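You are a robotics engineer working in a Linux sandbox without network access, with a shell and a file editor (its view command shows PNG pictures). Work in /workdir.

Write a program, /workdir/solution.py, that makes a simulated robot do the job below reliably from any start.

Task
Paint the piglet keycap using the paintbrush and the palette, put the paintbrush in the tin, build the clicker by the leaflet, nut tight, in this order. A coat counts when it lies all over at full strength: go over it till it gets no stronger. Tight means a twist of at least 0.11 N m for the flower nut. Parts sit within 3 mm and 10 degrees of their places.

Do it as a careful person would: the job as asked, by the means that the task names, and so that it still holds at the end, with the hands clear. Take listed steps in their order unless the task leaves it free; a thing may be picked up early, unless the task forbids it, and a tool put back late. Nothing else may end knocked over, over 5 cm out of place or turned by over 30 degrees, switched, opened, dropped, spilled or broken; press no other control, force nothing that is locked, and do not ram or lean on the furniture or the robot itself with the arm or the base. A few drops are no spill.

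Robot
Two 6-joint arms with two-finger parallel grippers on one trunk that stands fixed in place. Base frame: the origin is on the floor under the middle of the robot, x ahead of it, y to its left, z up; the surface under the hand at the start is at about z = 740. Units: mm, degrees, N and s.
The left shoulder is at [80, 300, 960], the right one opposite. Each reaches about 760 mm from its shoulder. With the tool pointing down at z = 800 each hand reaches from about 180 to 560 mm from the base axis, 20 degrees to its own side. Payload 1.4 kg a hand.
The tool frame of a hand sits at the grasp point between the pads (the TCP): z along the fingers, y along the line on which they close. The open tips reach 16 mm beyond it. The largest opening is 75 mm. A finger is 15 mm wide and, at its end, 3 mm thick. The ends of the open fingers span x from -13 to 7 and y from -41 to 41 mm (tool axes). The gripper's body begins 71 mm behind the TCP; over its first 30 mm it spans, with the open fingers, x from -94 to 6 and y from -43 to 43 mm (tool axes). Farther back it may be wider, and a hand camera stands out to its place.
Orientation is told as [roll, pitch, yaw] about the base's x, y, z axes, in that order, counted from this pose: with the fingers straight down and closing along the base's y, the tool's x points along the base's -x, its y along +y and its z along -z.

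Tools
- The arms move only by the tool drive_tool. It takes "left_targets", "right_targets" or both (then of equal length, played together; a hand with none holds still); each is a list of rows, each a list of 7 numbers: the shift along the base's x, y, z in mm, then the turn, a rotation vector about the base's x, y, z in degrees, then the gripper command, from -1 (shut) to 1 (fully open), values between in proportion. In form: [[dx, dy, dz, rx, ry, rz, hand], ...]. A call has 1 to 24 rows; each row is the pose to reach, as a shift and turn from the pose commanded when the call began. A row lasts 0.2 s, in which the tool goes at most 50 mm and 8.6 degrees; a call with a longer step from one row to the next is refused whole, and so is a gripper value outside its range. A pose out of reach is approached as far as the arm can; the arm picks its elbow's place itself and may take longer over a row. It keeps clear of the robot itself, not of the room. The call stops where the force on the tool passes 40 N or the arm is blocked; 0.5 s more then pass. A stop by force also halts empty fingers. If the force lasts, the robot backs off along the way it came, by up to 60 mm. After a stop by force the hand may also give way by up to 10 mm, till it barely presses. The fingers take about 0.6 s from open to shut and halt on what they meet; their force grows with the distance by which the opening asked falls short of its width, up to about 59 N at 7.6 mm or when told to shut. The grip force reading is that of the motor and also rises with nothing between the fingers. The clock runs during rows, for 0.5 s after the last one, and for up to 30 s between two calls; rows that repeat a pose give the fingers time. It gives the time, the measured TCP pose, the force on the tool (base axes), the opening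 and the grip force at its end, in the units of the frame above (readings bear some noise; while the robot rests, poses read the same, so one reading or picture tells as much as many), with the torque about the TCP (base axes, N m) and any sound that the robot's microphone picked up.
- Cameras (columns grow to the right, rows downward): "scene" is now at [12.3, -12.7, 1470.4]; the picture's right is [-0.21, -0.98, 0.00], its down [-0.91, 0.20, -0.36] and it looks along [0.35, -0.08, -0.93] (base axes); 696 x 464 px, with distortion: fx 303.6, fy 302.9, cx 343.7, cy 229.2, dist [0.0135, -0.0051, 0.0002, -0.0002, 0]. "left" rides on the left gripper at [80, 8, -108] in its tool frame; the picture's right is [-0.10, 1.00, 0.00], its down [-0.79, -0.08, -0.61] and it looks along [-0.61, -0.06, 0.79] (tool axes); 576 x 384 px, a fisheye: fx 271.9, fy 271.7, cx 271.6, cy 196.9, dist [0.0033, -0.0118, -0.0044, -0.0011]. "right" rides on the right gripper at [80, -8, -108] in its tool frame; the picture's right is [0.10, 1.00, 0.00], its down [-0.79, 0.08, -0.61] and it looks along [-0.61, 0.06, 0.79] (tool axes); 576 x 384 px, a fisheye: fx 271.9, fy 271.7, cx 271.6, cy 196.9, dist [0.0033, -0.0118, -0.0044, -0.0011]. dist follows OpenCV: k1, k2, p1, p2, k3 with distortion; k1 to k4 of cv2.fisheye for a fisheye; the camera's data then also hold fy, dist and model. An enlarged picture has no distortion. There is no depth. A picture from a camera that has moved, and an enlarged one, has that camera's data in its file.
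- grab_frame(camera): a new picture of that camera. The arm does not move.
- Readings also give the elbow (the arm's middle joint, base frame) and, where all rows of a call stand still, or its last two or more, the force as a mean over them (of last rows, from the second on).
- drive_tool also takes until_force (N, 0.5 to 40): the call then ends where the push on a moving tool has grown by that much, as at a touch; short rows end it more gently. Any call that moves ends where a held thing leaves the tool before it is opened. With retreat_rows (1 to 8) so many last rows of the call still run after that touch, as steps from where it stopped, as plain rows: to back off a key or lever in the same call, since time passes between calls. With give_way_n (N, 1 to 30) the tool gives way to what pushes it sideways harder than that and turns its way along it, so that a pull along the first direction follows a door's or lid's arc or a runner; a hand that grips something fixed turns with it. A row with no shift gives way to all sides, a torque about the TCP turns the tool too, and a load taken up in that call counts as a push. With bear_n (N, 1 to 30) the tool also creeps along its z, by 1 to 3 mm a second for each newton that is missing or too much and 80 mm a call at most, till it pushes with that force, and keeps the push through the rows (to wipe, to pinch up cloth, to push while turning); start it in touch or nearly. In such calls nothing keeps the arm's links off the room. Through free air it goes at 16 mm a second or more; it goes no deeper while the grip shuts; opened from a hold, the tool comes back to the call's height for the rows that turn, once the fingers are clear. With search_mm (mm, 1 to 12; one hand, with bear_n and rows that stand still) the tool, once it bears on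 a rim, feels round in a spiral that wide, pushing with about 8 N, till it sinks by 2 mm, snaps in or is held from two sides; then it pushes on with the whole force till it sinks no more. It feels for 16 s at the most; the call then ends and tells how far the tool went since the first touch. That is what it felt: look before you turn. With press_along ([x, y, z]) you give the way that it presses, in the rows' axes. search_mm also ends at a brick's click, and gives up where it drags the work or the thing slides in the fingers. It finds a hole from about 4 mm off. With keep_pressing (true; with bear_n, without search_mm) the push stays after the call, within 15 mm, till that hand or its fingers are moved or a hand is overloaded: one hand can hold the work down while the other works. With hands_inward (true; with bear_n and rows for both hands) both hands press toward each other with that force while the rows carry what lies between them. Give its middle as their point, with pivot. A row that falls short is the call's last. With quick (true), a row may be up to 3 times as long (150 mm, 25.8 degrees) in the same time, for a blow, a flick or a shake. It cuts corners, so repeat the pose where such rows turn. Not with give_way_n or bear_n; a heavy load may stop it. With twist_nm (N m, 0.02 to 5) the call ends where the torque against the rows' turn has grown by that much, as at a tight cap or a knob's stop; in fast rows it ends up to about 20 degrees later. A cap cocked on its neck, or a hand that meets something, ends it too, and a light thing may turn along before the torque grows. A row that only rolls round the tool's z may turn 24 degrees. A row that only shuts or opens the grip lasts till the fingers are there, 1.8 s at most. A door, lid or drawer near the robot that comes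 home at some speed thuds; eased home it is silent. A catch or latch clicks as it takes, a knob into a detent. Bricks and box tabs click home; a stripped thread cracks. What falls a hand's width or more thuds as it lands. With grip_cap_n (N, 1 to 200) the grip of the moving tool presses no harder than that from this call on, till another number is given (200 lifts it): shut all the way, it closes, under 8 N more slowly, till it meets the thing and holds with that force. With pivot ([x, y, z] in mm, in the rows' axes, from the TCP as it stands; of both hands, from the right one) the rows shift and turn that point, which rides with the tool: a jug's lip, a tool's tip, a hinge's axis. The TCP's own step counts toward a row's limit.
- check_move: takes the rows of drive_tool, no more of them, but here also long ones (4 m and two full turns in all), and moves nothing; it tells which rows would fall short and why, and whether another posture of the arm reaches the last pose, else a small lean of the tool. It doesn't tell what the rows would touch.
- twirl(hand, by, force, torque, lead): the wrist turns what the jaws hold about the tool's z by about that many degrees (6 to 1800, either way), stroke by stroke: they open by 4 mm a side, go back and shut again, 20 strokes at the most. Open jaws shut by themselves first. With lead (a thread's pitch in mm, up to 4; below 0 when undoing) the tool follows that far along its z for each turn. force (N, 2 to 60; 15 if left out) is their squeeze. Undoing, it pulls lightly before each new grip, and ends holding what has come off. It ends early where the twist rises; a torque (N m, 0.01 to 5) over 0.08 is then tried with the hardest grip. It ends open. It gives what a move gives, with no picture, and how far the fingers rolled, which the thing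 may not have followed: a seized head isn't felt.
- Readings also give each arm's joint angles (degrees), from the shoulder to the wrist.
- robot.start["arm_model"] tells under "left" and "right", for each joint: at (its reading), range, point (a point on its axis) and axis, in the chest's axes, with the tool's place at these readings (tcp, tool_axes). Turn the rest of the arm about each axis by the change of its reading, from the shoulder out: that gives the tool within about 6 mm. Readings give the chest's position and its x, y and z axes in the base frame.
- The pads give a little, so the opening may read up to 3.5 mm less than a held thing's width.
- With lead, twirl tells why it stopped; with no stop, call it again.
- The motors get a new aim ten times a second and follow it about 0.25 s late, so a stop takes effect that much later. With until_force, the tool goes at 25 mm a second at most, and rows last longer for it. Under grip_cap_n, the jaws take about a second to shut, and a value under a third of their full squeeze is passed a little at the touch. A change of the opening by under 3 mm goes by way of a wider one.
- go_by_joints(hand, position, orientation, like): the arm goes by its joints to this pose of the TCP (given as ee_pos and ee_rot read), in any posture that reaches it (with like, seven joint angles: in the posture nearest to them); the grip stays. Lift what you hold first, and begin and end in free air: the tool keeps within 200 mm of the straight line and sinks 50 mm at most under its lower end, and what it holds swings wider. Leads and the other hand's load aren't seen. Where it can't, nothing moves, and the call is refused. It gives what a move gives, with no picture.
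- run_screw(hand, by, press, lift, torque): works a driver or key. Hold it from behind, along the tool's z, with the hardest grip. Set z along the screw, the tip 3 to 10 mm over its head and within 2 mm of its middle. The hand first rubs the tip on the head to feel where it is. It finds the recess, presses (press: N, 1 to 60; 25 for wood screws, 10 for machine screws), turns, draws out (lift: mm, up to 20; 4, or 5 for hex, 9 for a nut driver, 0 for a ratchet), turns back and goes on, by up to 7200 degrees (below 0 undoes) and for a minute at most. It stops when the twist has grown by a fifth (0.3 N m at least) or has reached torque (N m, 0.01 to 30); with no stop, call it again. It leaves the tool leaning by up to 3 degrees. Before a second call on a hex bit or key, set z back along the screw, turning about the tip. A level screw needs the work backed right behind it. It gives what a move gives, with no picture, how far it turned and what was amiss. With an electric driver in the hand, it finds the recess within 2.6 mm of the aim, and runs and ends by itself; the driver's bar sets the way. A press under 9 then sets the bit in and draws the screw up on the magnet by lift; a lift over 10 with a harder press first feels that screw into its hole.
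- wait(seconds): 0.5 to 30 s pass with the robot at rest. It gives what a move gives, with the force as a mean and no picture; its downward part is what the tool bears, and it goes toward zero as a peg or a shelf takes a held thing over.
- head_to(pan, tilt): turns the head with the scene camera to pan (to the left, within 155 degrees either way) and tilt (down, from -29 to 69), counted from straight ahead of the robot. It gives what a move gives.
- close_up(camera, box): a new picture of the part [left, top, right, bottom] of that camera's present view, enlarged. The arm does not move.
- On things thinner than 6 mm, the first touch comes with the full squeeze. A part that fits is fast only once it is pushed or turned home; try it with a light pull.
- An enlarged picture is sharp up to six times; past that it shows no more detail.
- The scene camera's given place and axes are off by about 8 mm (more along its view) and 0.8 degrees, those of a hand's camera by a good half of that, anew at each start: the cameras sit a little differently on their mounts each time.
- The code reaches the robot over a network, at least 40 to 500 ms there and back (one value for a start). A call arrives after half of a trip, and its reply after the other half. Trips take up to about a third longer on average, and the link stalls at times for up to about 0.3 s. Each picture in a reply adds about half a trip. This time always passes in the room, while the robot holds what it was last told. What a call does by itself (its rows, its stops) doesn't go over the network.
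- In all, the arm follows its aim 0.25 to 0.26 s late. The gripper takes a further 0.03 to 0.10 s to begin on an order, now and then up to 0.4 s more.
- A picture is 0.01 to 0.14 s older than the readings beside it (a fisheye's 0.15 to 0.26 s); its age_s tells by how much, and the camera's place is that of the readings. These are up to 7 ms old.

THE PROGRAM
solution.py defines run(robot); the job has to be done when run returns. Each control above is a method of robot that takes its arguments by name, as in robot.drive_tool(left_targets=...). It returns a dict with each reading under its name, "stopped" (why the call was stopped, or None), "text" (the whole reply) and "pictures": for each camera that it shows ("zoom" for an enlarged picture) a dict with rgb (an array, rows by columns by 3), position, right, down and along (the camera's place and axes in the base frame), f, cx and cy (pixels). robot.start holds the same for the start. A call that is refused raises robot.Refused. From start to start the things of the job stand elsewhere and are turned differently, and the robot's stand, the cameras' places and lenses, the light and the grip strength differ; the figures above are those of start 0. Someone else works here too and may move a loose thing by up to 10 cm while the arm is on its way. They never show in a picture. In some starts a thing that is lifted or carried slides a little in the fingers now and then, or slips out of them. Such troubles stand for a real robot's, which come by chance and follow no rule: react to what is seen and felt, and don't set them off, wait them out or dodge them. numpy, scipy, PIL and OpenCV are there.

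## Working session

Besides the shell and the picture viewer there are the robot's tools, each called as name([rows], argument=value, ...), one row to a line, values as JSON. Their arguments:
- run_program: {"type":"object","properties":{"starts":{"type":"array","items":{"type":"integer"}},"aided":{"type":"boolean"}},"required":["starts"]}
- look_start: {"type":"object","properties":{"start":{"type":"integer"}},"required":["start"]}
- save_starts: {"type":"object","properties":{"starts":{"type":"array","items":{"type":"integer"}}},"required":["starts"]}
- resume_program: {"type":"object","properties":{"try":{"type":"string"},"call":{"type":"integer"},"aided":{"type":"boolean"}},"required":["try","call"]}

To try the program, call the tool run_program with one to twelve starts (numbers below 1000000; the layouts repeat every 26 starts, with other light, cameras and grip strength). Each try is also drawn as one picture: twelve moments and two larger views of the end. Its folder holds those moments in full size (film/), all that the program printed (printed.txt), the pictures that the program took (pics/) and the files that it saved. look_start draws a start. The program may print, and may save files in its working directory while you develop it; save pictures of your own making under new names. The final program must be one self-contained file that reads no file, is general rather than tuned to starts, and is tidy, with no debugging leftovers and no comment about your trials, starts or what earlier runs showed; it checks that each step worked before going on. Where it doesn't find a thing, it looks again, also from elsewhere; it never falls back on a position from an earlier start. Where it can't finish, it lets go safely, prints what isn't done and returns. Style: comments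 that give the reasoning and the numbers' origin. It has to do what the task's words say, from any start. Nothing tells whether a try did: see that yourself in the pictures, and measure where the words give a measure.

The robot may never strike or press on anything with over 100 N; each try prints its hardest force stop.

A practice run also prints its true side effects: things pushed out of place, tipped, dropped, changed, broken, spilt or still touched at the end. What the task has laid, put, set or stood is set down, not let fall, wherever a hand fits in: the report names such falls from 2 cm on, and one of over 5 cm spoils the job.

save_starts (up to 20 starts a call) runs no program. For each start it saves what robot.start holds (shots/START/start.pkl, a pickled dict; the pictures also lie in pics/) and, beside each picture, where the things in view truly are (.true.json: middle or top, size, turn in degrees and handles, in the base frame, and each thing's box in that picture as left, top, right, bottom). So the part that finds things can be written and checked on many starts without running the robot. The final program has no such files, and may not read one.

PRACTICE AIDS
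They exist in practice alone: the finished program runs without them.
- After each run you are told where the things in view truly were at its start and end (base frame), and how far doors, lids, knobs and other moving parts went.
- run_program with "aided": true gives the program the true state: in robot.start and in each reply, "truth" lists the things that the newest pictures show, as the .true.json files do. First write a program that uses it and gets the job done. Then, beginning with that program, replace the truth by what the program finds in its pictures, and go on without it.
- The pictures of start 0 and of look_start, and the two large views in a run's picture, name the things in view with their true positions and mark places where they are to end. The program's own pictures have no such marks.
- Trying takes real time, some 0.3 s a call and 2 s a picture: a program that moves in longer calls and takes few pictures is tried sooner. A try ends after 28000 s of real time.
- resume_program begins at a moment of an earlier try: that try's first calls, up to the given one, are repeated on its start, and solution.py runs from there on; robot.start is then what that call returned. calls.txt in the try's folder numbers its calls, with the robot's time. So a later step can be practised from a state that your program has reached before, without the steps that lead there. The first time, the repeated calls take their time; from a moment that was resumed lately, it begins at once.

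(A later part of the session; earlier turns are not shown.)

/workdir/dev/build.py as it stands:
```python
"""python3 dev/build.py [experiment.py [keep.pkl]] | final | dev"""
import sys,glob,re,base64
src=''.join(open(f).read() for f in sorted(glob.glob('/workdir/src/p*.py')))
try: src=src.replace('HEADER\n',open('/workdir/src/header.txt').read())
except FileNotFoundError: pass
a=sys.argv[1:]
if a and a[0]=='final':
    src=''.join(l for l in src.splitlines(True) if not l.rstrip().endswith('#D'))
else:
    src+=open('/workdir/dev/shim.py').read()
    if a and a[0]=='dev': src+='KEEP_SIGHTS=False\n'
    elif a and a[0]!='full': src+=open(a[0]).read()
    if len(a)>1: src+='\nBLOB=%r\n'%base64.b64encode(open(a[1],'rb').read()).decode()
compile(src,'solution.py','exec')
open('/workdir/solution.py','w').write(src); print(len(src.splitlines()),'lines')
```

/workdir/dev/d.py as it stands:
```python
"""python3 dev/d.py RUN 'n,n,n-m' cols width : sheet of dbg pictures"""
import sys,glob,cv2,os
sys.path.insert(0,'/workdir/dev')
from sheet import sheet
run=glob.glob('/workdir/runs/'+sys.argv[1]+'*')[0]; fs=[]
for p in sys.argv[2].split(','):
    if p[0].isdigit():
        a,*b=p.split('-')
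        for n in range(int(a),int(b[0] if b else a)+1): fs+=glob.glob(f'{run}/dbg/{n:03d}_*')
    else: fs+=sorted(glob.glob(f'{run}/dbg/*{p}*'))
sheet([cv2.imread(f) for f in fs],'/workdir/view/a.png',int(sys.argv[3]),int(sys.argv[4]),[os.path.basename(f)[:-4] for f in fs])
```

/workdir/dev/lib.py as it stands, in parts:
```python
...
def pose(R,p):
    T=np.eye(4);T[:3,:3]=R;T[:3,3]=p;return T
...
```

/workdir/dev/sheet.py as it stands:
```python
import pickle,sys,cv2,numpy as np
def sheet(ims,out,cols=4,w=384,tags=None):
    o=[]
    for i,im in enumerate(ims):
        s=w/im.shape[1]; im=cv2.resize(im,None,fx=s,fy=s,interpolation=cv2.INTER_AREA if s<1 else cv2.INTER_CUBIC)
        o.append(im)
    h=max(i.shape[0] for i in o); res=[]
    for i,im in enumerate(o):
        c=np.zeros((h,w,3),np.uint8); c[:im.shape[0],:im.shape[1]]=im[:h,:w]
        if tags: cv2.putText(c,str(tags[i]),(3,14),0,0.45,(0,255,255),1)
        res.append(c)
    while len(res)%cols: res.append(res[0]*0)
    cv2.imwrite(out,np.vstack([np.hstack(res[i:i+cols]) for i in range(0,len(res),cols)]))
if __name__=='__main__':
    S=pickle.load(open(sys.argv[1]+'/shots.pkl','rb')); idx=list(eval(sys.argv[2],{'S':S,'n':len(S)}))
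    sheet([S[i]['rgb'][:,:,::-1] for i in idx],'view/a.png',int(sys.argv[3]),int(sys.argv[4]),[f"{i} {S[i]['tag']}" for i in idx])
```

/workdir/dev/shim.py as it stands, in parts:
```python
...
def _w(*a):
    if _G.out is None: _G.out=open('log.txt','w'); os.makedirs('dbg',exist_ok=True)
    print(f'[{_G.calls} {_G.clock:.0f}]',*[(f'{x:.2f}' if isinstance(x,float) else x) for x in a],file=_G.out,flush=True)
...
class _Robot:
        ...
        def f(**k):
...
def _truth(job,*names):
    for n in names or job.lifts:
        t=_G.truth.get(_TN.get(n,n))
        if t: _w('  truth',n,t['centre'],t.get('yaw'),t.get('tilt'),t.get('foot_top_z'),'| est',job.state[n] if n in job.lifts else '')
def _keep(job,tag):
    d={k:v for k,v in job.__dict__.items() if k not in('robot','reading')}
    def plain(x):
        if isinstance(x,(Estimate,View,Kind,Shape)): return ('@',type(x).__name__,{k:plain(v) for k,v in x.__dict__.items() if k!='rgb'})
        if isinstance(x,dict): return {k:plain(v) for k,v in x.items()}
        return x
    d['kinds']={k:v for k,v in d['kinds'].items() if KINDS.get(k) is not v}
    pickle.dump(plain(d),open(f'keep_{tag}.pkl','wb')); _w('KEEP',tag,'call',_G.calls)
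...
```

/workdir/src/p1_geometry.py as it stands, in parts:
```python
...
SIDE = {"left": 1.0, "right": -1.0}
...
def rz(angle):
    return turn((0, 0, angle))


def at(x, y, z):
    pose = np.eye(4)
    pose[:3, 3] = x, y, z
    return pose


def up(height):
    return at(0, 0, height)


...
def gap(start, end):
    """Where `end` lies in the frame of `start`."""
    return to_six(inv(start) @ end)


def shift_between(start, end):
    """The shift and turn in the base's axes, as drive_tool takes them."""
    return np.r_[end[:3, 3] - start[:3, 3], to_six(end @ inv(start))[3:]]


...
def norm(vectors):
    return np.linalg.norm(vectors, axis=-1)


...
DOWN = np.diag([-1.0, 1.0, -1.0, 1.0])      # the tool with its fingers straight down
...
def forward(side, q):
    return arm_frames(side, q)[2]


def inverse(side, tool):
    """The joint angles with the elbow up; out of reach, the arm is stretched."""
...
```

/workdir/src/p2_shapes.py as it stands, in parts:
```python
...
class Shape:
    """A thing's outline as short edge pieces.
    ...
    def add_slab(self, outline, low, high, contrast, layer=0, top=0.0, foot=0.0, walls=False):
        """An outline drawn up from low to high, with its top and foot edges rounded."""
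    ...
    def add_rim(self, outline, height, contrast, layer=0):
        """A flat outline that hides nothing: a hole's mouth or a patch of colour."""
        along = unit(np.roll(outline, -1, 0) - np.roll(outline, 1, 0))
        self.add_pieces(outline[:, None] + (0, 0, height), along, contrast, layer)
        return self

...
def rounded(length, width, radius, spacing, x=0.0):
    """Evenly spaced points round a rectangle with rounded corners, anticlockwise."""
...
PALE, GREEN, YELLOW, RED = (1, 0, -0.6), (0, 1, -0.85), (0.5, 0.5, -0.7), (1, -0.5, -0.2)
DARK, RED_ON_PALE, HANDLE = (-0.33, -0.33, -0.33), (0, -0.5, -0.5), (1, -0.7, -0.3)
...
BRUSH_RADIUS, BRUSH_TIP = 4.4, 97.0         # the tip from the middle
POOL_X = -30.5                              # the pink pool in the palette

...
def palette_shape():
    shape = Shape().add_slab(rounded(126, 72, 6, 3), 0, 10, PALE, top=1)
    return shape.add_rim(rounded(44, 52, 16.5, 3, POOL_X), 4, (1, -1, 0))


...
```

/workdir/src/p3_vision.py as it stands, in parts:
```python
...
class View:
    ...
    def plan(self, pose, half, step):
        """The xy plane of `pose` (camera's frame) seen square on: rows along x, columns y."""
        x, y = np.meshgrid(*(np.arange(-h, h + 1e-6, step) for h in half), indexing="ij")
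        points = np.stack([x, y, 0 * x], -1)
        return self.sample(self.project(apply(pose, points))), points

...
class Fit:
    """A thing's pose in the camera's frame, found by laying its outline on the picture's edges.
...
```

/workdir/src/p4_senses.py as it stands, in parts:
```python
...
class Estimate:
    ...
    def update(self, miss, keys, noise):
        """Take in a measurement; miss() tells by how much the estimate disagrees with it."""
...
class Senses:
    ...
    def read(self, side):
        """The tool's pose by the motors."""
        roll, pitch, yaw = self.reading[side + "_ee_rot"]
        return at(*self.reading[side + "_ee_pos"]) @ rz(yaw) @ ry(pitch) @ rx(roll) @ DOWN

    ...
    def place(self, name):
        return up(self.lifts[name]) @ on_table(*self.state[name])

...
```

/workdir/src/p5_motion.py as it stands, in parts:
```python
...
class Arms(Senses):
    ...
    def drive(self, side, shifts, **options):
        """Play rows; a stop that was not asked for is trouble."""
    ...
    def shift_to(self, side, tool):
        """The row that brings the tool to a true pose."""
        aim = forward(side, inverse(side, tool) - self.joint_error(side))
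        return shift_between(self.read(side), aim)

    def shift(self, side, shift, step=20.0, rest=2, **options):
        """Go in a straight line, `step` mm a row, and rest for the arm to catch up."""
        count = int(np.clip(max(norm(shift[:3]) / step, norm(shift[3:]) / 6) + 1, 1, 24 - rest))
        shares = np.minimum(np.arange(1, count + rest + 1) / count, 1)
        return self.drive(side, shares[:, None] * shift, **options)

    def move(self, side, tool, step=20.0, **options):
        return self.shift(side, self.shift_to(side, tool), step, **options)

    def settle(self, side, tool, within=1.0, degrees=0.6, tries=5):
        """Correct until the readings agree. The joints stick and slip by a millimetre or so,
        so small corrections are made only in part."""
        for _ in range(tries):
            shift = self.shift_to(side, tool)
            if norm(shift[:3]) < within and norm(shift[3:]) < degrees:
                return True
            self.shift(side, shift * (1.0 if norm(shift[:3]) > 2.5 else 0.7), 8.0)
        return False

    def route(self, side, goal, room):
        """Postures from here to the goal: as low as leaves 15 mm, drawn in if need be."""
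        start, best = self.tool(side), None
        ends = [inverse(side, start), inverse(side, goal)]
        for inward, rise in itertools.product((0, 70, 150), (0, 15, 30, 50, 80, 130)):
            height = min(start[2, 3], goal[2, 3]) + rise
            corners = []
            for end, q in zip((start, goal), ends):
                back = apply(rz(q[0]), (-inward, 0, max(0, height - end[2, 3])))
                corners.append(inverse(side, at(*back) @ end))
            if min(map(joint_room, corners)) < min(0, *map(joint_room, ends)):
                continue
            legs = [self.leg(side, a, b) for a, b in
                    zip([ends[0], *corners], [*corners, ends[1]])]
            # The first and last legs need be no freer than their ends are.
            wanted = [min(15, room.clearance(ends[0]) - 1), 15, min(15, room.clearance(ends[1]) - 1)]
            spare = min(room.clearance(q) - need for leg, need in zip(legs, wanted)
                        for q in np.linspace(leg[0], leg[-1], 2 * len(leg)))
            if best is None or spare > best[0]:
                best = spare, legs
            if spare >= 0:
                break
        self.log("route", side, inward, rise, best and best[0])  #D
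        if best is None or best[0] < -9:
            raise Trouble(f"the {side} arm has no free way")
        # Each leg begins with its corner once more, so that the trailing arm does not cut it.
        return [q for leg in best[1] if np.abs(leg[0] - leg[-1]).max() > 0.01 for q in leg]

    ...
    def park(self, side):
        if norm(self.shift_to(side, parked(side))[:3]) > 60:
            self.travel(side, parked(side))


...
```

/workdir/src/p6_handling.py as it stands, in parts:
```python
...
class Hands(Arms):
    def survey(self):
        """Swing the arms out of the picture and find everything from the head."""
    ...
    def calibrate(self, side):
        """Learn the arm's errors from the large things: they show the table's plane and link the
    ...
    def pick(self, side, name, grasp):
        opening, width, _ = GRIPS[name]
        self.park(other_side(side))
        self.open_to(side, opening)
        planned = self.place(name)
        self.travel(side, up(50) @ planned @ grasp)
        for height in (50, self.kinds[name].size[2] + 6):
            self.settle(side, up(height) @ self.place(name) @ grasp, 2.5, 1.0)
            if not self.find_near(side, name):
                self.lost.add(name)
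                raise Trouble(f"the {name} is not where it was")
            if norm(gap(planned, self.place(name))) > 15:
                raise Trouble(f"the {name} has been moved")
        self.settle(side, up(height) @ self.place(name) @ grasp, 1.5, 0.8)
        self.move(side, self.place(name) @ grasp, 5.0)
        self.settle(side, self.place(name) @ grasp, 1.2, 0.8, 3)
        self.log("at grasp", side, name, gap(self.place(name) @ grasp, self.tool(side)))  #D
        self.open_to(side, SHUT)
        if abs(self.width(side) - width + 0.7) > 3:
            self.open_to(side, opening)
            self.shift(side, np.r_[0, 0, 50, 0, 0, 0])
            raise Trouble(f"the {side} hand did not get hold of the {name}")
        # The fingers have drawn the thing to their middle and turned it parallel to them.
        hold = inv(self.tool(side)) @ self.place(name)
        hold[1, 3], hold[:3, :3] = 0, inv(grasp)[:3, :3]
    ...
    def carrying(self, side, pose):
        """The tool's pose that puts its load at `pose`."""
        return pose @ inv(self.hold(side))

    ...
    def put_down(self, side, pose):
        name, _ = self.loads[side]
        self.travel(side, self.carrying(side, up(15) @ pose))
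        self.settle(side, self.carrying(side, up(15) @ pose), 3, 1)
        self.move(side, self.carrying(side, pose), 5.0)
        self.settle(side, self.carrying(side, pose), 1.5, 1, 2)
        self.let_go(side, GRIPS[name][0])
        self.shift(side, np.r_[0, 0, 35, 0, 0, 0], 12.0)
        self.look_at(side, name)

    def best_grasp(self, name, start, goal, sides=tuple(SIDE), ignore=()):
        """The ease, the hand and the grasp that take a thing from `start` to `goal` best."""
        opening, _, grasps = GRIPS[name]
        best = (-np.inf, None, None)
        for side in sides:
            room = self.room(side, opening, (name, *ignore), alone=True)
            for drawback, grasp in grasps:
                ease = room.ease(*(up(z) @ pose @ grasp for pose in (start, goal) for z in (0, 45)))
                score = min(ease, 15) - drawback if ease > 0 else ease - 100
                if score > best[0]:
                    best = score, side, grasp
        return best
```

```bash
cd /workdir && cat dev/e6.py; cut -c1-200 runs/012*/log.txt | head -70; python3 dev/d.py 013 39,41,43,46,48,50,24,27 4 400
```

```text
def body(d):
    np.set_printoptions(precision=2,suppress=True,linewidth=200)
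    for h,G in (('left',pose(rz(20)@R0,[380,30,810])),):
        d.goto(h,G,2,2); q0=ik(h,d.T(h)); cur=[q0.copy()]
        def path(L):
            C=fk(h,cur[0]); rows=[]
            for dq in L:
                T=fk(h,q0+dq); rows.append([float(x) for x in np.r_[T[:3,3]-C[:3,3],vec(T[:3,:3]@C[:3,:3].T),1]])
            d.call('drive_tool',**{h+'_targets':rows}); cur[0]=q0+L[-1]
            return np.r_[ik(h,d.T(h))-q0,d.T(h)[:3,3]-fk(h,q0)[:3,3]]
        b=np.array([1,-1,1,1,1,2.])
        for name,prof in (('dith',[.6,.6,-.5,-.5,.4,.4,-.33,-.33,.26,.26,-.2,-.2,.15,.15,-.1,-.1,0,0]),('still',[0,0,0]),('still1',[0])):
            for s in (1,-1,1,-1):
                d.p(h,name,s,path([b*s*1.5*k for k in prof]))
            d.call('wait',seconds=2); d.p('   wait',np.r_[ik(h,d.T(h))-q0,d.T(h)[:3,3]-fk(h,q0)[:3,3]])
        path([b*-1.5]*3+[b*0]*3)
        for k in range(1,9): d.p('creep',path([b*0.06*k]*3))
        for k in range(7,-9,-2): d.p('back',path([b*0.06*k]*3))
        d.shift(h,[0,200*SIDE[h],80,0,0,0])
        d.goto(h,G,2,2)
        for k in range(24):
            v=np.zeros(6); v[k//8]=.5*(1 if k%8<4 else -1); a=d.T(h); d.shift(h,v,2); d.p('xyz',v[:3],d.T(h)[:3,3]-a[:3,3],vec(d.T(h)[:3,:3]@a[:3,:3].T))
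left dith 1 [-0.1   0.36 -0.09 -0.3   0.22 -0.    0.6  -0.5  -2.4 ]
left dith -1 [-0.07  0.31 -0.29  0.31  0.23  0.27 -0.2   0.2  -1.1 ]
left dith 1 [-0.06  0.25  0.08 -0.09  0.17  0.16 -0.6   0.4  -2.2 ]
left dith -1 [-0.    0.42 -0.18 -0.02  0.03  0.2   0.1  -0.1  -2.3 ]
   wait [-0.03  0.48 -0.28  0.11  0.09  0.23  0.   -0.1  -2.3 ]
left still 1 [-0.03  0.48 -0.28  0.11  0.09  0.23  0.   -0.1  -2.3 ]
left still -1 [-0.02  0.46 -0.26  0.1   0.09  0.22  0.   -0.   -2.3 ]
left still 1 [-0.02  0.46 -0.26  0.1   0.09  0.22  0.   -0.   -2.3 ]
left still -1 [-0.03  0.45 -0.22  0.08  0.09  0.23 -0.1  -0.   -2.3 ]
   wait [-0.03  0.45 -0.22  0.08  0.09  0.23 -0.1  -0.   -2.3 ]
left still1 1 [-0.03  0.45 -0.22  0.08  0.09  0.23 -0.1  -0.   -2.3 ]
left still1 -1 [-0.03  0.45 -0.22  0.08  0.09  0.23 -0.1  -0.   -2.3 ]
left still1 1 [-0.02  0.43 -0.2   0.07  0.09  0.22 -0.1   0.1  -2.3 ]
left still1 -1 [-0.02  0.43 -0.2   0.07  0.09  0.22 -0.1   0.1  -2.3 ]
   wait [-0.03  0.42 -0.17  0.06  0.09  0.23 -0.2   0.1  -2.3 ]
creep [-0.17  0.67 -0.23  0.11 -0.1   0.17 -1.7  -0.8  -3.7 ]
creep [-0.12  0.43  0.06  0.01 -0.02  0.12 -1.8   0.1  -3.2 ]
creep [-0.14  0.4   0.08  0.01  0.34  0.34 -1.3   0.7  -3.3 ]
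creep [ 0.    0.47 -0.05  0.49  0.26  0.39 -1.9   2.1  -3.  ]
creep [ 0.    0.31  0.14  0.26  0.37  0.5  -1.5   2.1  -2.8 ]
creep [ 0.    0.31  0.13  0.28  0.37  0.5  -1.5   2.1  -2.7 ]
creep [ 0.13  0.09  0.38  0.25  0.36  0.97 -1.4   2.9  -2.1 ]
creep [ 0.14  0.08  0.4   0.24  0.36  0.96 -1.4   3.   -2.1 ]
back [ 0.14  0.08  0.4   0.24  0.36  0.96 -1.4   3.   -2.1 ]
back [ 0.08  0.04  0.46  0.07  0.39  0.92 -1.3   2.5  -2.2 ]
back [-0.05 -0.01  0.47  0.12  0.39  0.75 -2.    2.   -1.8 ]
back [ 0.04  0.2  -0.28  0.35  0.31  0.36  0.5   0.9  -0.4 ]
back [-0.17  0.16 -0.23  0.2   0.34  0.27 -0.1  -0.4  -0.4 ]
back [-0.17  0.12 -0.14 -0.12  0.02  0.07  0.1  -1.5  -0.4 ]
back [-0.33  0.25 -0.29 -0.01  0.08  0.03 -0.5  -2.3  -0.7 ]
back [-0.48  0.36 -0.34 -0.4  -0.15 -0.32 -0.4  -4.4  -1.3 ]
xyz [0.5 0.  0. ] [ 0.4 -0.1  0.2] [-0.06 -0.13  0.  ]
xyz [0.5 0.  0. ] [0.5 0.7 0.3] [0. 0. 0.]
xyz [0.5 0.  0. ] [ 0.1 -0.1  0. ] [0. 0. 0.]
xyz [0.5 0.  0. ] [ 1.5 -0.6  0.2] [0.  0.  0.1]
xyz [-0.5  0.   0. ] [0. 0. 0.] [0. 0. 0.]
xyz [-0.5  0.   0. ] [-0.2 -0.2 -0.2] [-0.09 -0.03  0.  ]
xyz [-0.5  0.   0. ] [0. 0. 0.] [0. 0. 0.]
xyz [-0.5  0.   0. ] [-1.6  0.8 -1.3] [ 0.15  0.16 -0.1 ]
xyz [0.  0.5 0. ] [-0.1  0.  -0.1] [ 0.09  0.03 -0.  ]
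xyz [0.  0.5 0. ] [0.2 0.2 0.1] [0. 0. 0.]
xyz [0.  0.5 0. ] [-0.1  0.   0. ] [0. 0. 0.]
xyz [0.  0.5 0. ] [ 0.   0.8 -0.3] [0.06 0.13 0.1 ]
xyz [ 0.  -0.5  0. ] [ 0.   0.  -0.1] [0. 0. 0.]
xyz [ 0.  -0.5  0. ] [-0.4 -0.5  0. ] [-0.  -0.  -0.1]
xyz [ 0.  -0.5  0. ] [-0.1  0.   0. ] [0. 0. 0.]
xyz [ 0.  -0.5  0. ] [0. 0. 0.] [0. 0. 0.]
xyz [0.  0.  0.5] [-0.3  0.  -0.1] [0. 0. 0.]
xyz [0.  0.  0.5] [0. 0. 0.] [0. 0. 0.]
xyz [0.  0.  0.5] [-0.3  0.2  0.2] [ 0.06  0.13 -0.  ]
xyz [0.  0.  0.5] [0. 0. 0.] [ 0.03 -0.09  0.  ]
xyz [ 0.   0.  -0.5] [ 0.1 -0.1  0. ] [0. 0. 0.]
xyz [ 0.   0.  -0.5] [ 0.  -0.1  0. ] [-0.09 -0.03  0.  ]
xyz [ 0.   0.  -0.5] [0. 0. 0.] [0. 0. 0.]
xyz [ 0.   0.  -0.5] [ 0.2 -0.1  0. ] [0. 0. 0.]
```

View /workdir/view/a.png

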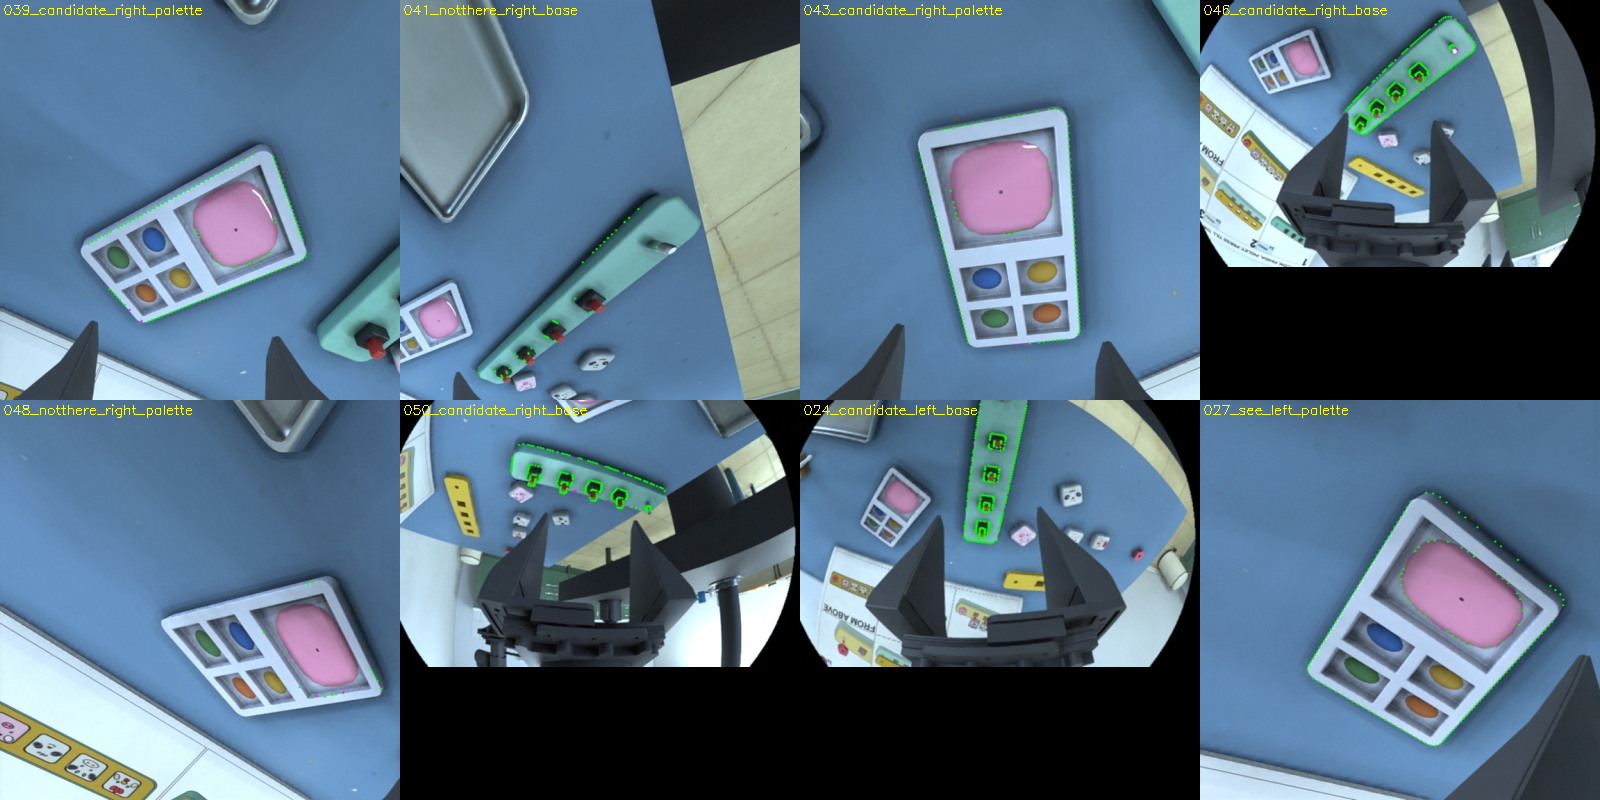

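```bash
cd /workdir && cat > dev/x2.py <<'EOF'
def experiment(robot):
    job=Hands(robot); rng=np.random.default_rng(0); out=[]
    def rows(side,deltas):
        R=job.read(side); q=inverse(side,R)
        job.drive(side,[shift_between(R,forward(side,q+d)) for d in deltas])
    for side,G in (('left',at(380,60,830)@rz(0)@DOWN),('left',at(440,-20,830)@rz(0)@DOWN),('right',at(300,-200,830)@rz(20)@DOWN)):
        job.move(side,G,35); job.move(side,G,35); qg=inverse(side,G)
        upq=inverse(side,up(10)@G)-qg; _w('posture',qg,upq)
        sg=np.where(abs(upq)>1e-3,np.sign(upq),1)
        for name in ('swing4','swing8','dither','lift'):
            for rep in range(3):
                job.shift(side,np.r_[rng.normal(0,6,3),rng.normal(0,1,3)])
                errs=[]
                for it in range(3):
                    c=qg-inverse(side,job.read(side)); b=sg*np.maximum(abs(upq),1.2)
                    if name=='swing4': D=[c+b*k for k in (1,1,.75,.5,.25,0,0,0)]
                    if name=='swing8': D=[c+b*k for k in (1,1,.8,.6,.45,.3,.2,.1,.05,0,0,0)]
                    if name=='dither': D=[c+sg*k for k in (.9,.9,-.75,-.75,.6,.6,-.45,-.45,.3,.3,-.15,-.15,0,0)]
                    if name=='lift': D=[c+upq*k for k in (1,1,.75,.5,.25,0,0,0)]
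                    rows(side,D); errs.append(shift_between(G,job.read(side)))
                a=job.read(side); job.shift(side,np.r_[0,0,-12,0,0,0],3.01); dd=shift_between(a,job.read(side))
                _w('RES',side,name,*[e[:3] for e in errs],'rot',errs[-1][3:],'descent',dd)
        job.move(side,at(330,400*SIDE[side],900)@DOWN,35)
EOF
python3 dev/build.py dev/x2.py
cat > dev/u5.py <<'EOF'
from v import *
def load(run):
    S=pickle.load(open(glob.glob('/workdir/runs/'+run+'*')[0]+'/sights.pkl','rb'))
    for s in S:
        v=object.__new__(View); v.__dict__.update(s['view']); v.rgb=s['rgb'].astype(np.float32); s['v']=v
    return {s['n']:s for s in S}
if __name__=='__main__':
    S=load('013'); ims=[]
    for n in (27,30,33,43,39,9):
        s=S[n]; f=Fit(s['v'],Shape().add_rim(rounded(126,72,6,2),10,(.5,.3,0)),s['pose'],(5,5,5,4,4,4),3); print(n,f.share,gap(s['pose'],f.pose))
        im,_=s['v'].plan(f.pose@up(10),(70,45),.2); im=np.ascontiguousarray(np.clip(im,0,255).astype(np.uint8)[:,:,::-1].transpose(1,0,2))
        for x in range(-60,61,10): cv2.line(im,(int((x+70)*5),0),(int((x+70)*5),450),(0,255,255) if x==0 else (0,160,160),1)
        for y in range(-40,41,10): cv2.line(im,(0,int((y+45)*5)),(700,int((y+45)*5)),(0,255,255) if y==0 else (0,160,160),1)
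        ims.append(im)
    sheet(ims[:4],'view/a.png',2,700)
EOF
python3 dev/u5.py
```

```text
1382 lines
27 0.9948979591836735 [ 0.3  -0.03 -1.07  0.03 -0.22  0.02]
30 0.8877551020408163 [ 0.   -0.06 -0.51 -0.07  0.03 -0.02]
33 0.988950276243094 [-0.19 -0.02 -0.51 -0.07 -0.08  0.07]
43 0.9948979591836735 [-1.29  0.26  0.06  3.23  0.1  -0.01]
39 0.9846938775510204 [-0.32 -2.1  -0.78  5.98  0.25  0.11]
9 0.9744897959183674 [-2.75 -0.96  4.2   0.18  0.71  0.11]
```

run_program(starts=[25])

```text
start 25: the program ran to its end; ended at 427 s after 189 calls; force stops 0; side effects: none; picture: runs/014_start25/film.png
truly, at the start (base frame, mm): paintbrush middle [385.0, -336.0, 762.0], turned 28.0 degrees; piglet keycap middle [383.0, 106.0, 747.0], turned -23.0 degrees; palette middle [410.0, -93.0, 745.0], turned -26.0 degrees; tin top [267.0, -255.0, 744.0], turned -94.0 degrees; clicker base middle [306.0, 28.0, 759.0], turned -169.0 degrees; clicker cover middle [473.0, 226.0, 744.0], turned -80.0 degrees; flower nut middle [343.0, 368.0, 747.0], turned -42.0 degrees; hen keycap middle [350.0, 240.0, 747.0], turned 10.0 degrees; cow keycap middle [361.0, 183.0, 747.0], turned -88.0 degrees; panda keycap middle [299.0, 140.0, 747.0], turned 128.0 degrees; brush rest middle [387.0, -340.0, 752.0], turned -62.0 degrees; tin middle [267.0, -255.0, 749.0], turned -94.0 degrees; first switch stem middle [383.0, 42.0, 774.0], slid to -0.0 (shut 0.0, open 3.0); second switch stem middle [345.0, 35.0, 774.0], slid to -0.0 (shut 0.0, open 3.0); third switch stem middle [308.0, 28.0, 774.0], slid to -0.0 (shut 0.0, open 3.0); fourth switch stem middle [271.0, 21.0, 774.0], slid to -0.0 (shut 0.0, open 3.0)
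truly, at the end (base frame, mm): paintbrush middle [385.0, -336.0, 762.0], turned 28.0 degrees; piglet keycap middle [383.0, 106.0, 747.0], turned -23.0 degrees; palette middle [410.0, -93.0, 745.0], turned -26.0 degrees; tin top [267.0, -255.0, 744.0], turned -94.0 degrees; clicker base middle [306.0, 28.0, 759.0], turned -169.0 degrees; clicker cover middle [473.0, 226.0, 744.0], turned -80.0 degrees; flower nut middle [343.0, 368.0, 747.0], turned -42.0 degrees; hen keycap middle [350.0, 240.0, 747.0], turned 10.0 degrees; cow keycap middle [361.0, 183.0, 747.0], turned -88.0 degrees; panda keycap middle [299.0, 140.0, 747.0], turned 128.0 degrees; brush rest middle [387.0, -340.0, 752.0], turned -62.0 degrees; tin middle [267.0, -255.0, 749.0], turned -94.0 degrees; first switch stem middle [383.0, 42.0, 774.0], slid to -0.0 (shut 0.0, open 3.0); second switch stem middle [345.0, 35.0, 774.0], slid to -0.0 (shut 0.0, open 3.0); third switch stem middle [308.0, 28.0, 774.0], slid to -0.0 (shut 0.0, open 3.0); fourth switch stem middle [271.0, 21.0, 774.0], slid to -0.0 (shut 0.0, open 3.0)
truly, parts that move: first switch stem slides from 0 (shut) to 3 (open) mm: -0 at the start, -0 to -0 on the way, -0 at the end; second switch stem slides from 0 (shut) to 3 (open) mm: -0 at the start, -0 to -0 on the way, -0 at the end; third switch stem slides from 0 (shut) to 3 (open) mm: -0 at the start, -0 to -0 on the way, -0 at the end; fourth switch stem slides from 0 (shut) to 3 (open) mm: -0 at the start, -0 to -0 on the way, -0 at the end
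```

```bash
cd /workdir && grep -h "RES\|posture\|Trace\|Trouble" runs/014*/log.txt | cut -c1-200
```

```text
[2 4] posture [-33.4   42.48  80.82  56.69  -0.    33.4 ] [ 0.   -0.76 -1.08  1.84  0.    0.  ]
[7 14] RES left swing4 [ 2.2 -0.1  4.8] [-0.4 -0.6 -0.1] [ 0.1  1.  -0.3] rot [ 0.  -0.1  0. ] descent [  0.3  -0.7 -11.2  -0.1   0.   -0.1]
[12 24] RES left swing4 [0.3 2.4 0.2] [1.4 0.3 2.2] [-0.4  0.1 -2.2] rot [0.1 0.2 0.1] descent [ -0.4  -0.5 -10.6  -0.    0.1  -0.1]
[17 33] RES left swing4 [ 3.1 -1.2  7.3] [-1.  -0.7 -1.5] [1.4 0.7 1.1] rot [-0.2 -0.   0.1] descent [ -0.5  -0.7 -12.3   0.   -0.   -0.1]
[22 46] RES left swing8 [ 0.4  2.5 -1.5] [0.2 0.  1.7] [ 0.5 -0.9  1.4] rot [-0.2  0.   0. ] descent [  0.2  -0.1 -12.2   0.    0.    0. ]
[27 58] RES left swing8 [1.1 0.8 1.7] [0.8 0.5 0.6] [0.4 0.  0. ] rot [ 0.2 -0.1  0.1] descent [ -0.3  -0.9 -12.5   0.   -0.   -0.2]
[32 70] RES left swing8 [ 0.7 -1.1  2.8] [ 0.2 -0.4  1.4] [-0.3  0.5 -1.9] rot [0.2 0.1 0.2] descent [ 1.1 -1.1 -9.5 -0.1 -0.2 -0.1]
[37 84] RES left dither [ 0.2 -1.4  2.8] [ 0.2 -0.1  1.2] [-0.5 -0.5 -0.3] rot [-0.  -0.2 -0.3] descent [ 1.4 -0.3 -8.5 -0.3 -0.4 -0. ]
[42 97] RES left dither [ 1.2 -0.6 -2. ] [-1.2  0.6  0.1] [ 0.7  0.3 -0.4] rot [ 0.2 -0.1  0. ] descent [ 0.9 -1.  -7.1 -0.3 -0.4 -0. ]
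[47 110] RES left dither [ 1.2 -0.5 -1.4] [0.6 0.3 0.5] [0.4 0.2 0.8] rot [-0.1 -0.2 -0. ] descent [ 0.3 -0.5 -8.5 -0.2 -0.3 -0. ]
[52 120] RES left lift [ 1.4 -2.4  5.5] [ 0.  -0.5  1.2] [ 0.2  0.3 -0.2] rot [0.1 0.1 0.2] descent [ -0.5   0.5 -12.1   0.    0.    0. ]
[57 130] RES left lift [ 0.1 -2.8  3.2] [-0.9 -0.4 -0.2] [ 0.7 -0.8  2.3] rot [ 0.   0.1 -0.3] descent [ -0.3   0.1 -13.9   0.    0.1  -0. ]
[62 140] RES left lift [ 2.3 -1.   5.5] [ 0.3  1.  -0.4] [-0.4 -0.2  0.5] rot [0.  0.  0.1] descent [  0.2  -0.4 -11.7   0.   -0.1  -0.1]
[65 148] posture [-37.04  77.82  13.76  88.42  -0.    37.04] [ 0.   -1.07  0.    1.07  0.    0.  ]
[70 158] RES left swing4 [-4.7  5.   0.5] [-7.1  6.1 -8.8] [-3.3  2.5  5.3] rot [-0.6 -0.8  0.2] descent [ -1.4   0.9 -19.7   0.7   1.   -0.3]
[75 168] RES left swing4 [-4.6  7.1 -0.9] [-4.   4.1  4.1] [-5.5  4.4 -3. ] rot [0.2 0.1 0.1] descent [ -2.7    1.2  -20.5    0.8    1.1   -0.11]
[80 177] RES left swing4 [-4.7  4.4  2.5] [-5.   4.8 -2.1] [-6.3  3.6 -0.7] rot [ 0.1 -0.  -0.2] descent [ -1.3   0.7 -19.5   0.6   0.8  -0.1]
[85 190] RES left swing8 [-2.6  6.6  3.7] [-7.8  4.5 -7.7] [-4.7  5.  -1.9] rot [0.  0.  0.1] descent [ -0.3  -0.7 -12.5  -0.    0.1  -0.1]
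[90 202] RES left swing8 [-2.9  3.1 -2.7] [-6.4  6.  -6.1] [-4.4  3.6  4. ] rot [-0.3 -0.4 -0.1] descent [ -1.2   0.3 -19.    0.4   0.6  -0.1]
[95 214] RES left swing8 [-5.6  4.4 -1.7] [-4.9  2.6  2.7] [-5.9  6.3 -5.7] rot [0.6 0.3 0.2] descent [  0.6  -1.5 -10.4  -0.3  -0.   -0.3]
[100 227] RES left dither [-6.5  2.1  1.5] [-5.8  5.2 -5.2] [-4.1  4.2  3.2] rot [-0.3 -0.3 -0.2] descent [ -1.2   0.6 -16.8   0.5   0.6  -0. ]
[105 240] RES left dither [-5.4  3.6  1.5] [-5.2  4.  -3. ] [-6.8  5.3 -6.8] rot [ 0.4  0.6 -0. ] descent [ 1.1 -0.6 -7.4 -0.1 -0.2  0. ]
[110 254] RES left dither [-3.9  3.9  1.7] [-4.9  4.2 -0.9] [-5.5  4.1 -2.1] rot [-0.1  0.1  0. ] descent [ -2.     1.9  -19.3    0.9    1.2   -0.01]
[115 264] RES left lift [-5.5  1.8  3. ] [-8.2  4.9 -6.8] [-3.8  2.8  3.2] rot [-0.6 -0.7 -0.1] descent [ -0.8   0.7 -15.7   0.4   0.6   0. ]
[120 272] RES left lift [-4.7  6.2 -1.3] [-6.   4.  -2.9] [-6.   4.  -2.8] rot [0.  0.  0.1] descent [ -1.4   1.4 -17.2   0.3   0.5  -0. ]
[125 282] RES left lift [-5.2  1.5  5.7] [-6.8  4.4 -2.7] [-4.7  3.6 -4.2] rot [-0.1  0.  -0.1] descent [  0.2   0.1 -12.    0.    0.1   0.1]
[128 289] posture [ 22.24  16.7  121.47  41.82  -0.    -2.24] [ 0.   -1.25 -1.04  2.28  0.    0.  ]
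[133 299] RES right swing4 [-0.8 -0.6 -1.1] [-0.3 -0.1  0.4] [0.2 0.8 0.3] rot [0.25 0.2  0.1 ] descent [  0.1    0.1  -12.2   -0.03   0.09  -0.  ]
[138 309] RES right swing4 [0.  1.1 0.2] [0.4 0.7 0.1] [-0.5 -0.7 -0.3] rot [0.09 0.03 0.  ] descent [  0.8   0.1 -11.8  -0.    0.   -0.2]
[143 318] RES right swing4 [3.1 3.3 1.1] [-0.3 -0.4 -0.8] [ 1.3 -0.2  1.1] rot [-0.13  0.06  0.1 ] descent [ -0.2    0.2  -12.     0.07  -0.19  -0.2 ]
[148 331] RES right swing8 [1.1 1.9 4.2] [-0.7 -0.4 -1. ] [0.1 0.3 0.9] rot [-0.07  0.19 -0.  ] descent [  0.3  -0.3 -12.5  -0.    0.   -0.1]
[153 343] RES right swing8 [0.8 0.9 1.6] [-0.5 -0.4 -0.2] [0.1 0.4 0.6] rot [ 0.12  0.26 -0.2 ] descent [ -0.3   -0.3  -12.3   -0.03   0.09  -0.1 ]
[158 355] RES right swing8 [-0.9  1.2  0.7] [-0.5 -1.5 -2.4] [0.8 1.2 1.6] rot [-0.06 -0.13 -0.4 ] descent [  0.3  -0.6 -11.6   0.   -0.   -0.1]
[163 368] RES right dither [ 1.3 -1.2  1.7] [ 0.1 -1.2 -0.1] [0.3 0.4 0.2] rot [-0.12 -0.26 -0.  ] descent [  1.2    0.8  -10.7    0.07  -0.19  -0.  ]
[168 382] RES right dither [0.1 0.1 0. ] [ 0.2  0.8 -0.4] [ 0.5 -0.5  0.7] rot [ 0.09  0.03 -0.2 ] descent [ 1.1   0.8  -9.3   0.23 -0.34  0.1 ]
[173 395] RES right dither [0.5 0.5 0. ] [-0.9 -0.3 -0.6] [0.6 0.4 0.1] rot [0.  0.  0.1] descent [ 1.    0.1  -9.5   0.07 -0.19 -0.1 ]
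[178 405] RES right lift [2.1 0.7 2.7] [-0.1  0.1  0.1] [ 0.   0.3 -0.1] rot [ 0.03 -0.09 -0.  ] descent [ -0.2  -0.1 -12.6  -0.    0.   -0.1]
[183 415] RES right lift [ 0.4 -0.9  2.2] [ 0.   0.2 -0.5] [0.5 0.3 0.4] rot [ 0.03 -0.09 -0.2 ] descent [ -0.1   -0.1  -11.5   -0.03   0.09   0.  ]
[188 425] RES right lift [3.3 2.1 1.5] [-0.6  0.8 -0.3] [-0.7  0.4 -0.3] rot [ 0.03  0.22 -0.  ] descent [  0.2    0.   -11.8    0.03  -0.09  -0.  ]
```

View /workdir/view/a.png

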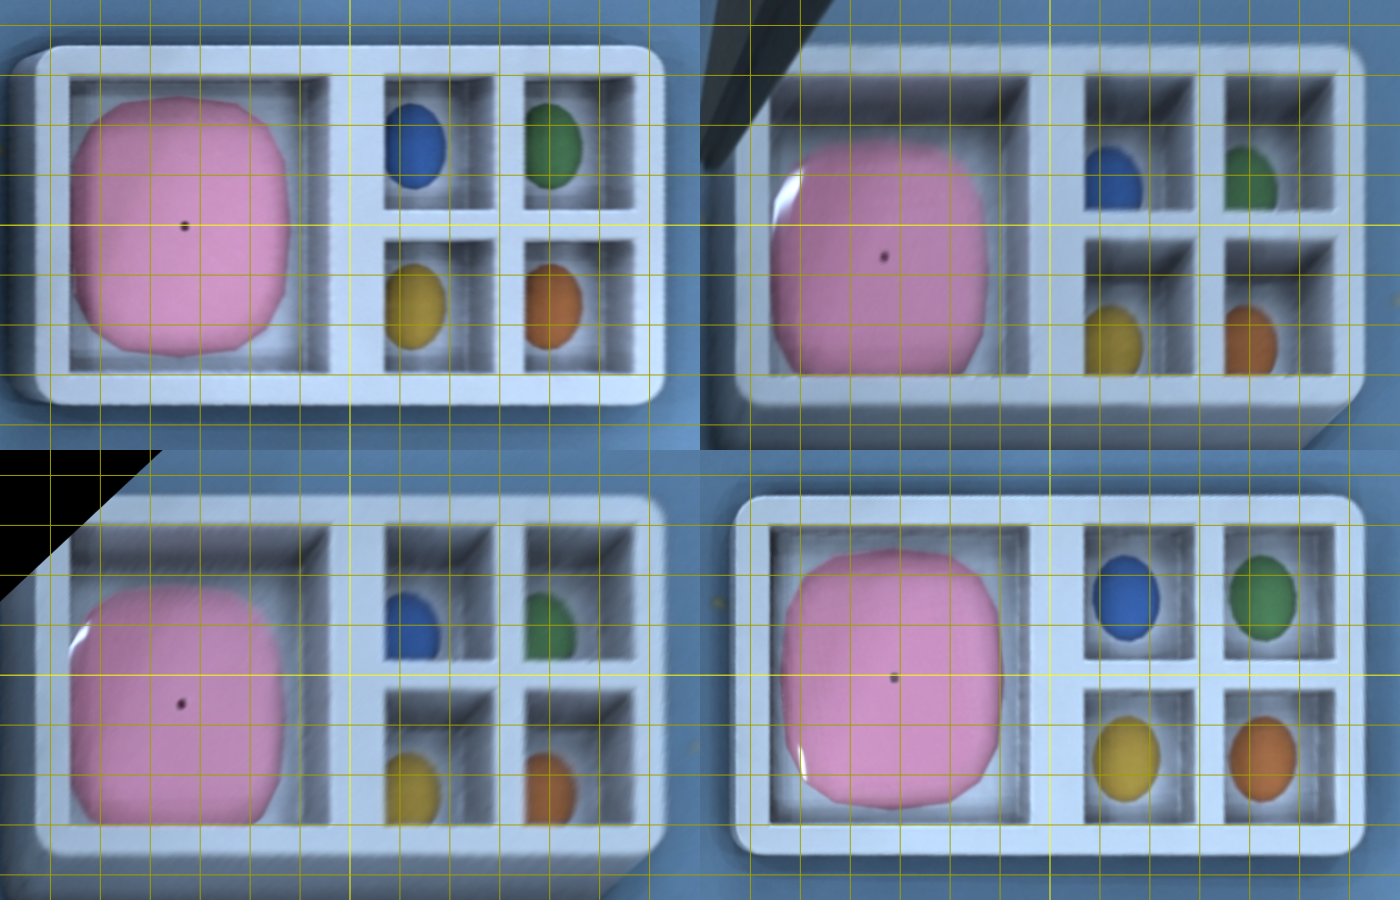

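```bash
cd /workdir && python3 - <<'EOF'
p='/workdir/src/p2_shapes.py'; s=open(p).read()
s=s.replace('''    shape = Shape().add_slab(rounded(126, 72, 6, 3), 0, 10, PALE, top=1)
    return shape.add_rim(rounded(44, 52, 16.5, 3, POOL_X), 4, (1, -1, 0))
''','''    """The flat top with the mouths of its wells; the walls are too dim to tell from the table."""
    shape = Shape().add_rim(rounded(126, 72, 6, 3), 10, (0.5, 0.3, 0))
    shape.add_rim(rounded(52, 60, 0.1, 3, POOL_X), 10, (0, -0.7, -0.3))
    for x, y in itertools.product((18, 46), (-16.5, 16.5)):
        shape.add_rim(rounded(22, 27, 0.1, 4, x) + (0, y, 0), 10, DARK)
    return shape
''').replace("POOL_X = -30.5                 ","POOL_X = -30.0                 ")
open(p,'w').write(s)
p='/workdir/src/p5_motion.py'; s=open(p).read()
a=s.index("    def settle("); b=s.index("    def route(")
s=s[:a]+'''    def settle(self, side, tool, within=1.0, tries=5):
        """Bring the tool to a pose within so many mm sideways and twice that in height.

        The joints stick and then jump by millimetres, but they lag alike each time they come
        down the same way. So each correction is made in a hop of 10 mm.
        """
        for attempt in range(tries):
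            shift = self.shift_to(side, tool)
            miss = max(norm(shift[:2]), abs(shift[2]) / 2, 1.5 * norm(shift[3:]))
            if miss < within and attempt:
                return
            share = 1.0 if miss > 1.5 else 0.7
            self.drive(side, [share * shift + (0, 0, hop, 0, 0, 0)
                              for hop in (10, 10, 7.5, 5, 2.5, 0, 0)])

'''+s[b:]
open(p,'w').write(s)
p='/workdir/src/p6_handling.py'; s=open(p).read()
s=s.replace('''            self.settle(side, up(height) @ self.place(name) @ grasp, 2.5, 1.0)
''','''            self.move(side, up(height) @ self.place(name) @ grasp, 10.0)
''').replace('''        self.settle(side, up(height) @ self.place(name) @ grasp, 1.5, 0.8)
        self.move(side, self.place(name) @ grasp, 5.0)
        self.settle(side, self.place(name) @ grasp, 1.2, 0.8, 3)
''','''        self.settle(side, up(height) @ self.place(name) @ grasp, 1.2)
        self.move(side, self.place(name) @ grasp, 4.0)
''').replace('''        self.settle(side, self.carrying(side, up(15) @ pose), 3, 1)
        self.move(side, self.carrying(side, pose), 5.0)
        self.settle(side, self.carrying(side, pose), 1.5, 1, 2)
''','''        self.settle(side, self.carrying(side, up(15) @ pose), 3)
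        self.move(side, self.carrying(side, up(-0.5) @ pose), 4.0)
''').replace('''                score = min(ease, 15) - drawback if ease > 0 else ease - 100
''','''                # A stretched arm jumps farther when its joints come unstuck.
                stretch = max(0, 90 - inverse(side, goal @ grasp)[2]) / 5
                score = min(ease, 15) - drawback - stretch if ease > 0 else ease - 100
''')
open(p,'w').write(s)
EOF
cat > dev/x1.py <<'EOF'
def tryit(f,*a):
    for i in range(3):
        try: return f(*a)
        except Trouble as e: _w('TROUBLE',e)
def experiment(robot):
    job=Hands(robot); job.survey(); _w('lost',job.lost)
    for side in SIDE:
        job.calibrate(side); job.park(side); _truth(job,'base','palette','piglet')
    _keep(job,'cal')
    def once(name):
        goal=job.place(name)
        score,side,grasp=job.best_grasp(name,job.place(name),goal); _w('grasp',name,score,side)
        job.pick(side,name,grasp); _truth(job,name)
        job.put_down(side,goal); _truth(job,name)
    for name in ('piglet','nut','cover'): tryit(once,name)
EOF
python3 dev/build.py dev/x1.py
```

```text
1383 lines
```

run_program(starts=[25], aided=true)

```text
start 25: the program ran to its end; ended at 146 s after 111 calls; force stops 0; side effects: none; picture: runs/015_start25/film.png
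truly, at the start (base frame, mm): paintbrush middle [385.0, -336.0, 762.0], turned 28.0 degrees; piglet keycap middle [383.0, 106.0, 747.0], turned -23.0 degrees; palette middle [410.0, -93.0, 745.0], turned -26.0 degrees; tin top [267.0, -255.0, 744.0], turned -94.0 degrees; clicker base middle [306.0, 28.0, 759.0], turned -169.0 degrees; clicker cover middle [473.0, 226.0, 744.0], turned -80.0 degrees; flower nut middle [343.0, 368.0, 747.0], turned -42.0 degrees; hen keycap middle [350.0, 240.0, 747.0], turned 10.0 degrees; cow keycap middle [361.0, 183.0, 747.0], turned -88.0 degrees; panda keycap middle [299.0, 140.0, 747.0], turned 128.0 degrees; brush rest middle [387.0, -340.0, 752.0], turned -62.0 degrees; tin middle [267.0, -255.0, 749.0], turned -94.0 degrees; first switch stem middle [383.0, 42.0, 774.0], slid to -0.0 (shut 0.0, open 3.0); second switch stem middle [345.0, 35.0, 774.0], slid to -0.0 (shut 0.0, open 3.0); third switch stem middle [308.0, 28.0, 774.0], slid to -0.0 (shut 0.0, open 3.0); fourth switch stem middle [271.0, 21.0, 774.0], slid to -0.0 (shut 0.0, open 3.0)
truly, at the end (base frame, mm): paintbrush middle [385.0, -336.0, 762.0], turned 28.0 degrees; piglet keycap middle [382.0, 105.0, 747.0], turned -23.0 degrees; palette middle [410.0, -93.0, 745.0], turned -26.0 degrees; tin top [267.0, -255.0, 744.0], turned -94.0 degrees; clicker base middle [306.0, 28.0, 759.0], turned -169.0 degrees; clicker cover middle [472.0, 225.0, 744.0], turned -80.0 degrees; flower nut middle [344.0, 367.0, 747.0], turned -42.0 degrees; hen keycap middle [350.0, 240.0, 747.0], turned 10.0 degrees; cow keycap middle [361.0, 183.0, 747.0], turned -88.0 degrees; panda keycap middle [299.0, 140.0, 747.0], turned 128.0 degrees; third switch stem middle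 [308.0, 28.0, 774.0], slid to -0.0 (shut 0.0, open 3.0); brush rest middle [387.0, -340.0, 752.0], turned -62.0 degrees; fourth switch stem middle [271.0, 21.0, 774.0], slid to -0.0 (shut 0.0, open 3.0); leaflet middle [635.0, -25.0, 873.0], turned -90.0 degrees; tin middle [267.0, -255.0, 749.0], turned -94.0 degrees
truly, parts that move: first switch stem slides from 0 (shut) to 3 (open) mm: -0 at the start, -0 to -0 on the way, -0 at the end; second switch stem slides from 0 (shut) to 3 (open) mm: -0 at the start, -0 to -0 on the way, -0 at the end; third switch stem slides from 0 (shut) to 3 (open) mm: -0 at the start, -0 to -0 on the way, -0 at the end; fourth switch stem slides from 0 (shut) to 3 (open) mm: -0 at the start, -0 to -0 on the way, -0 at the end
```

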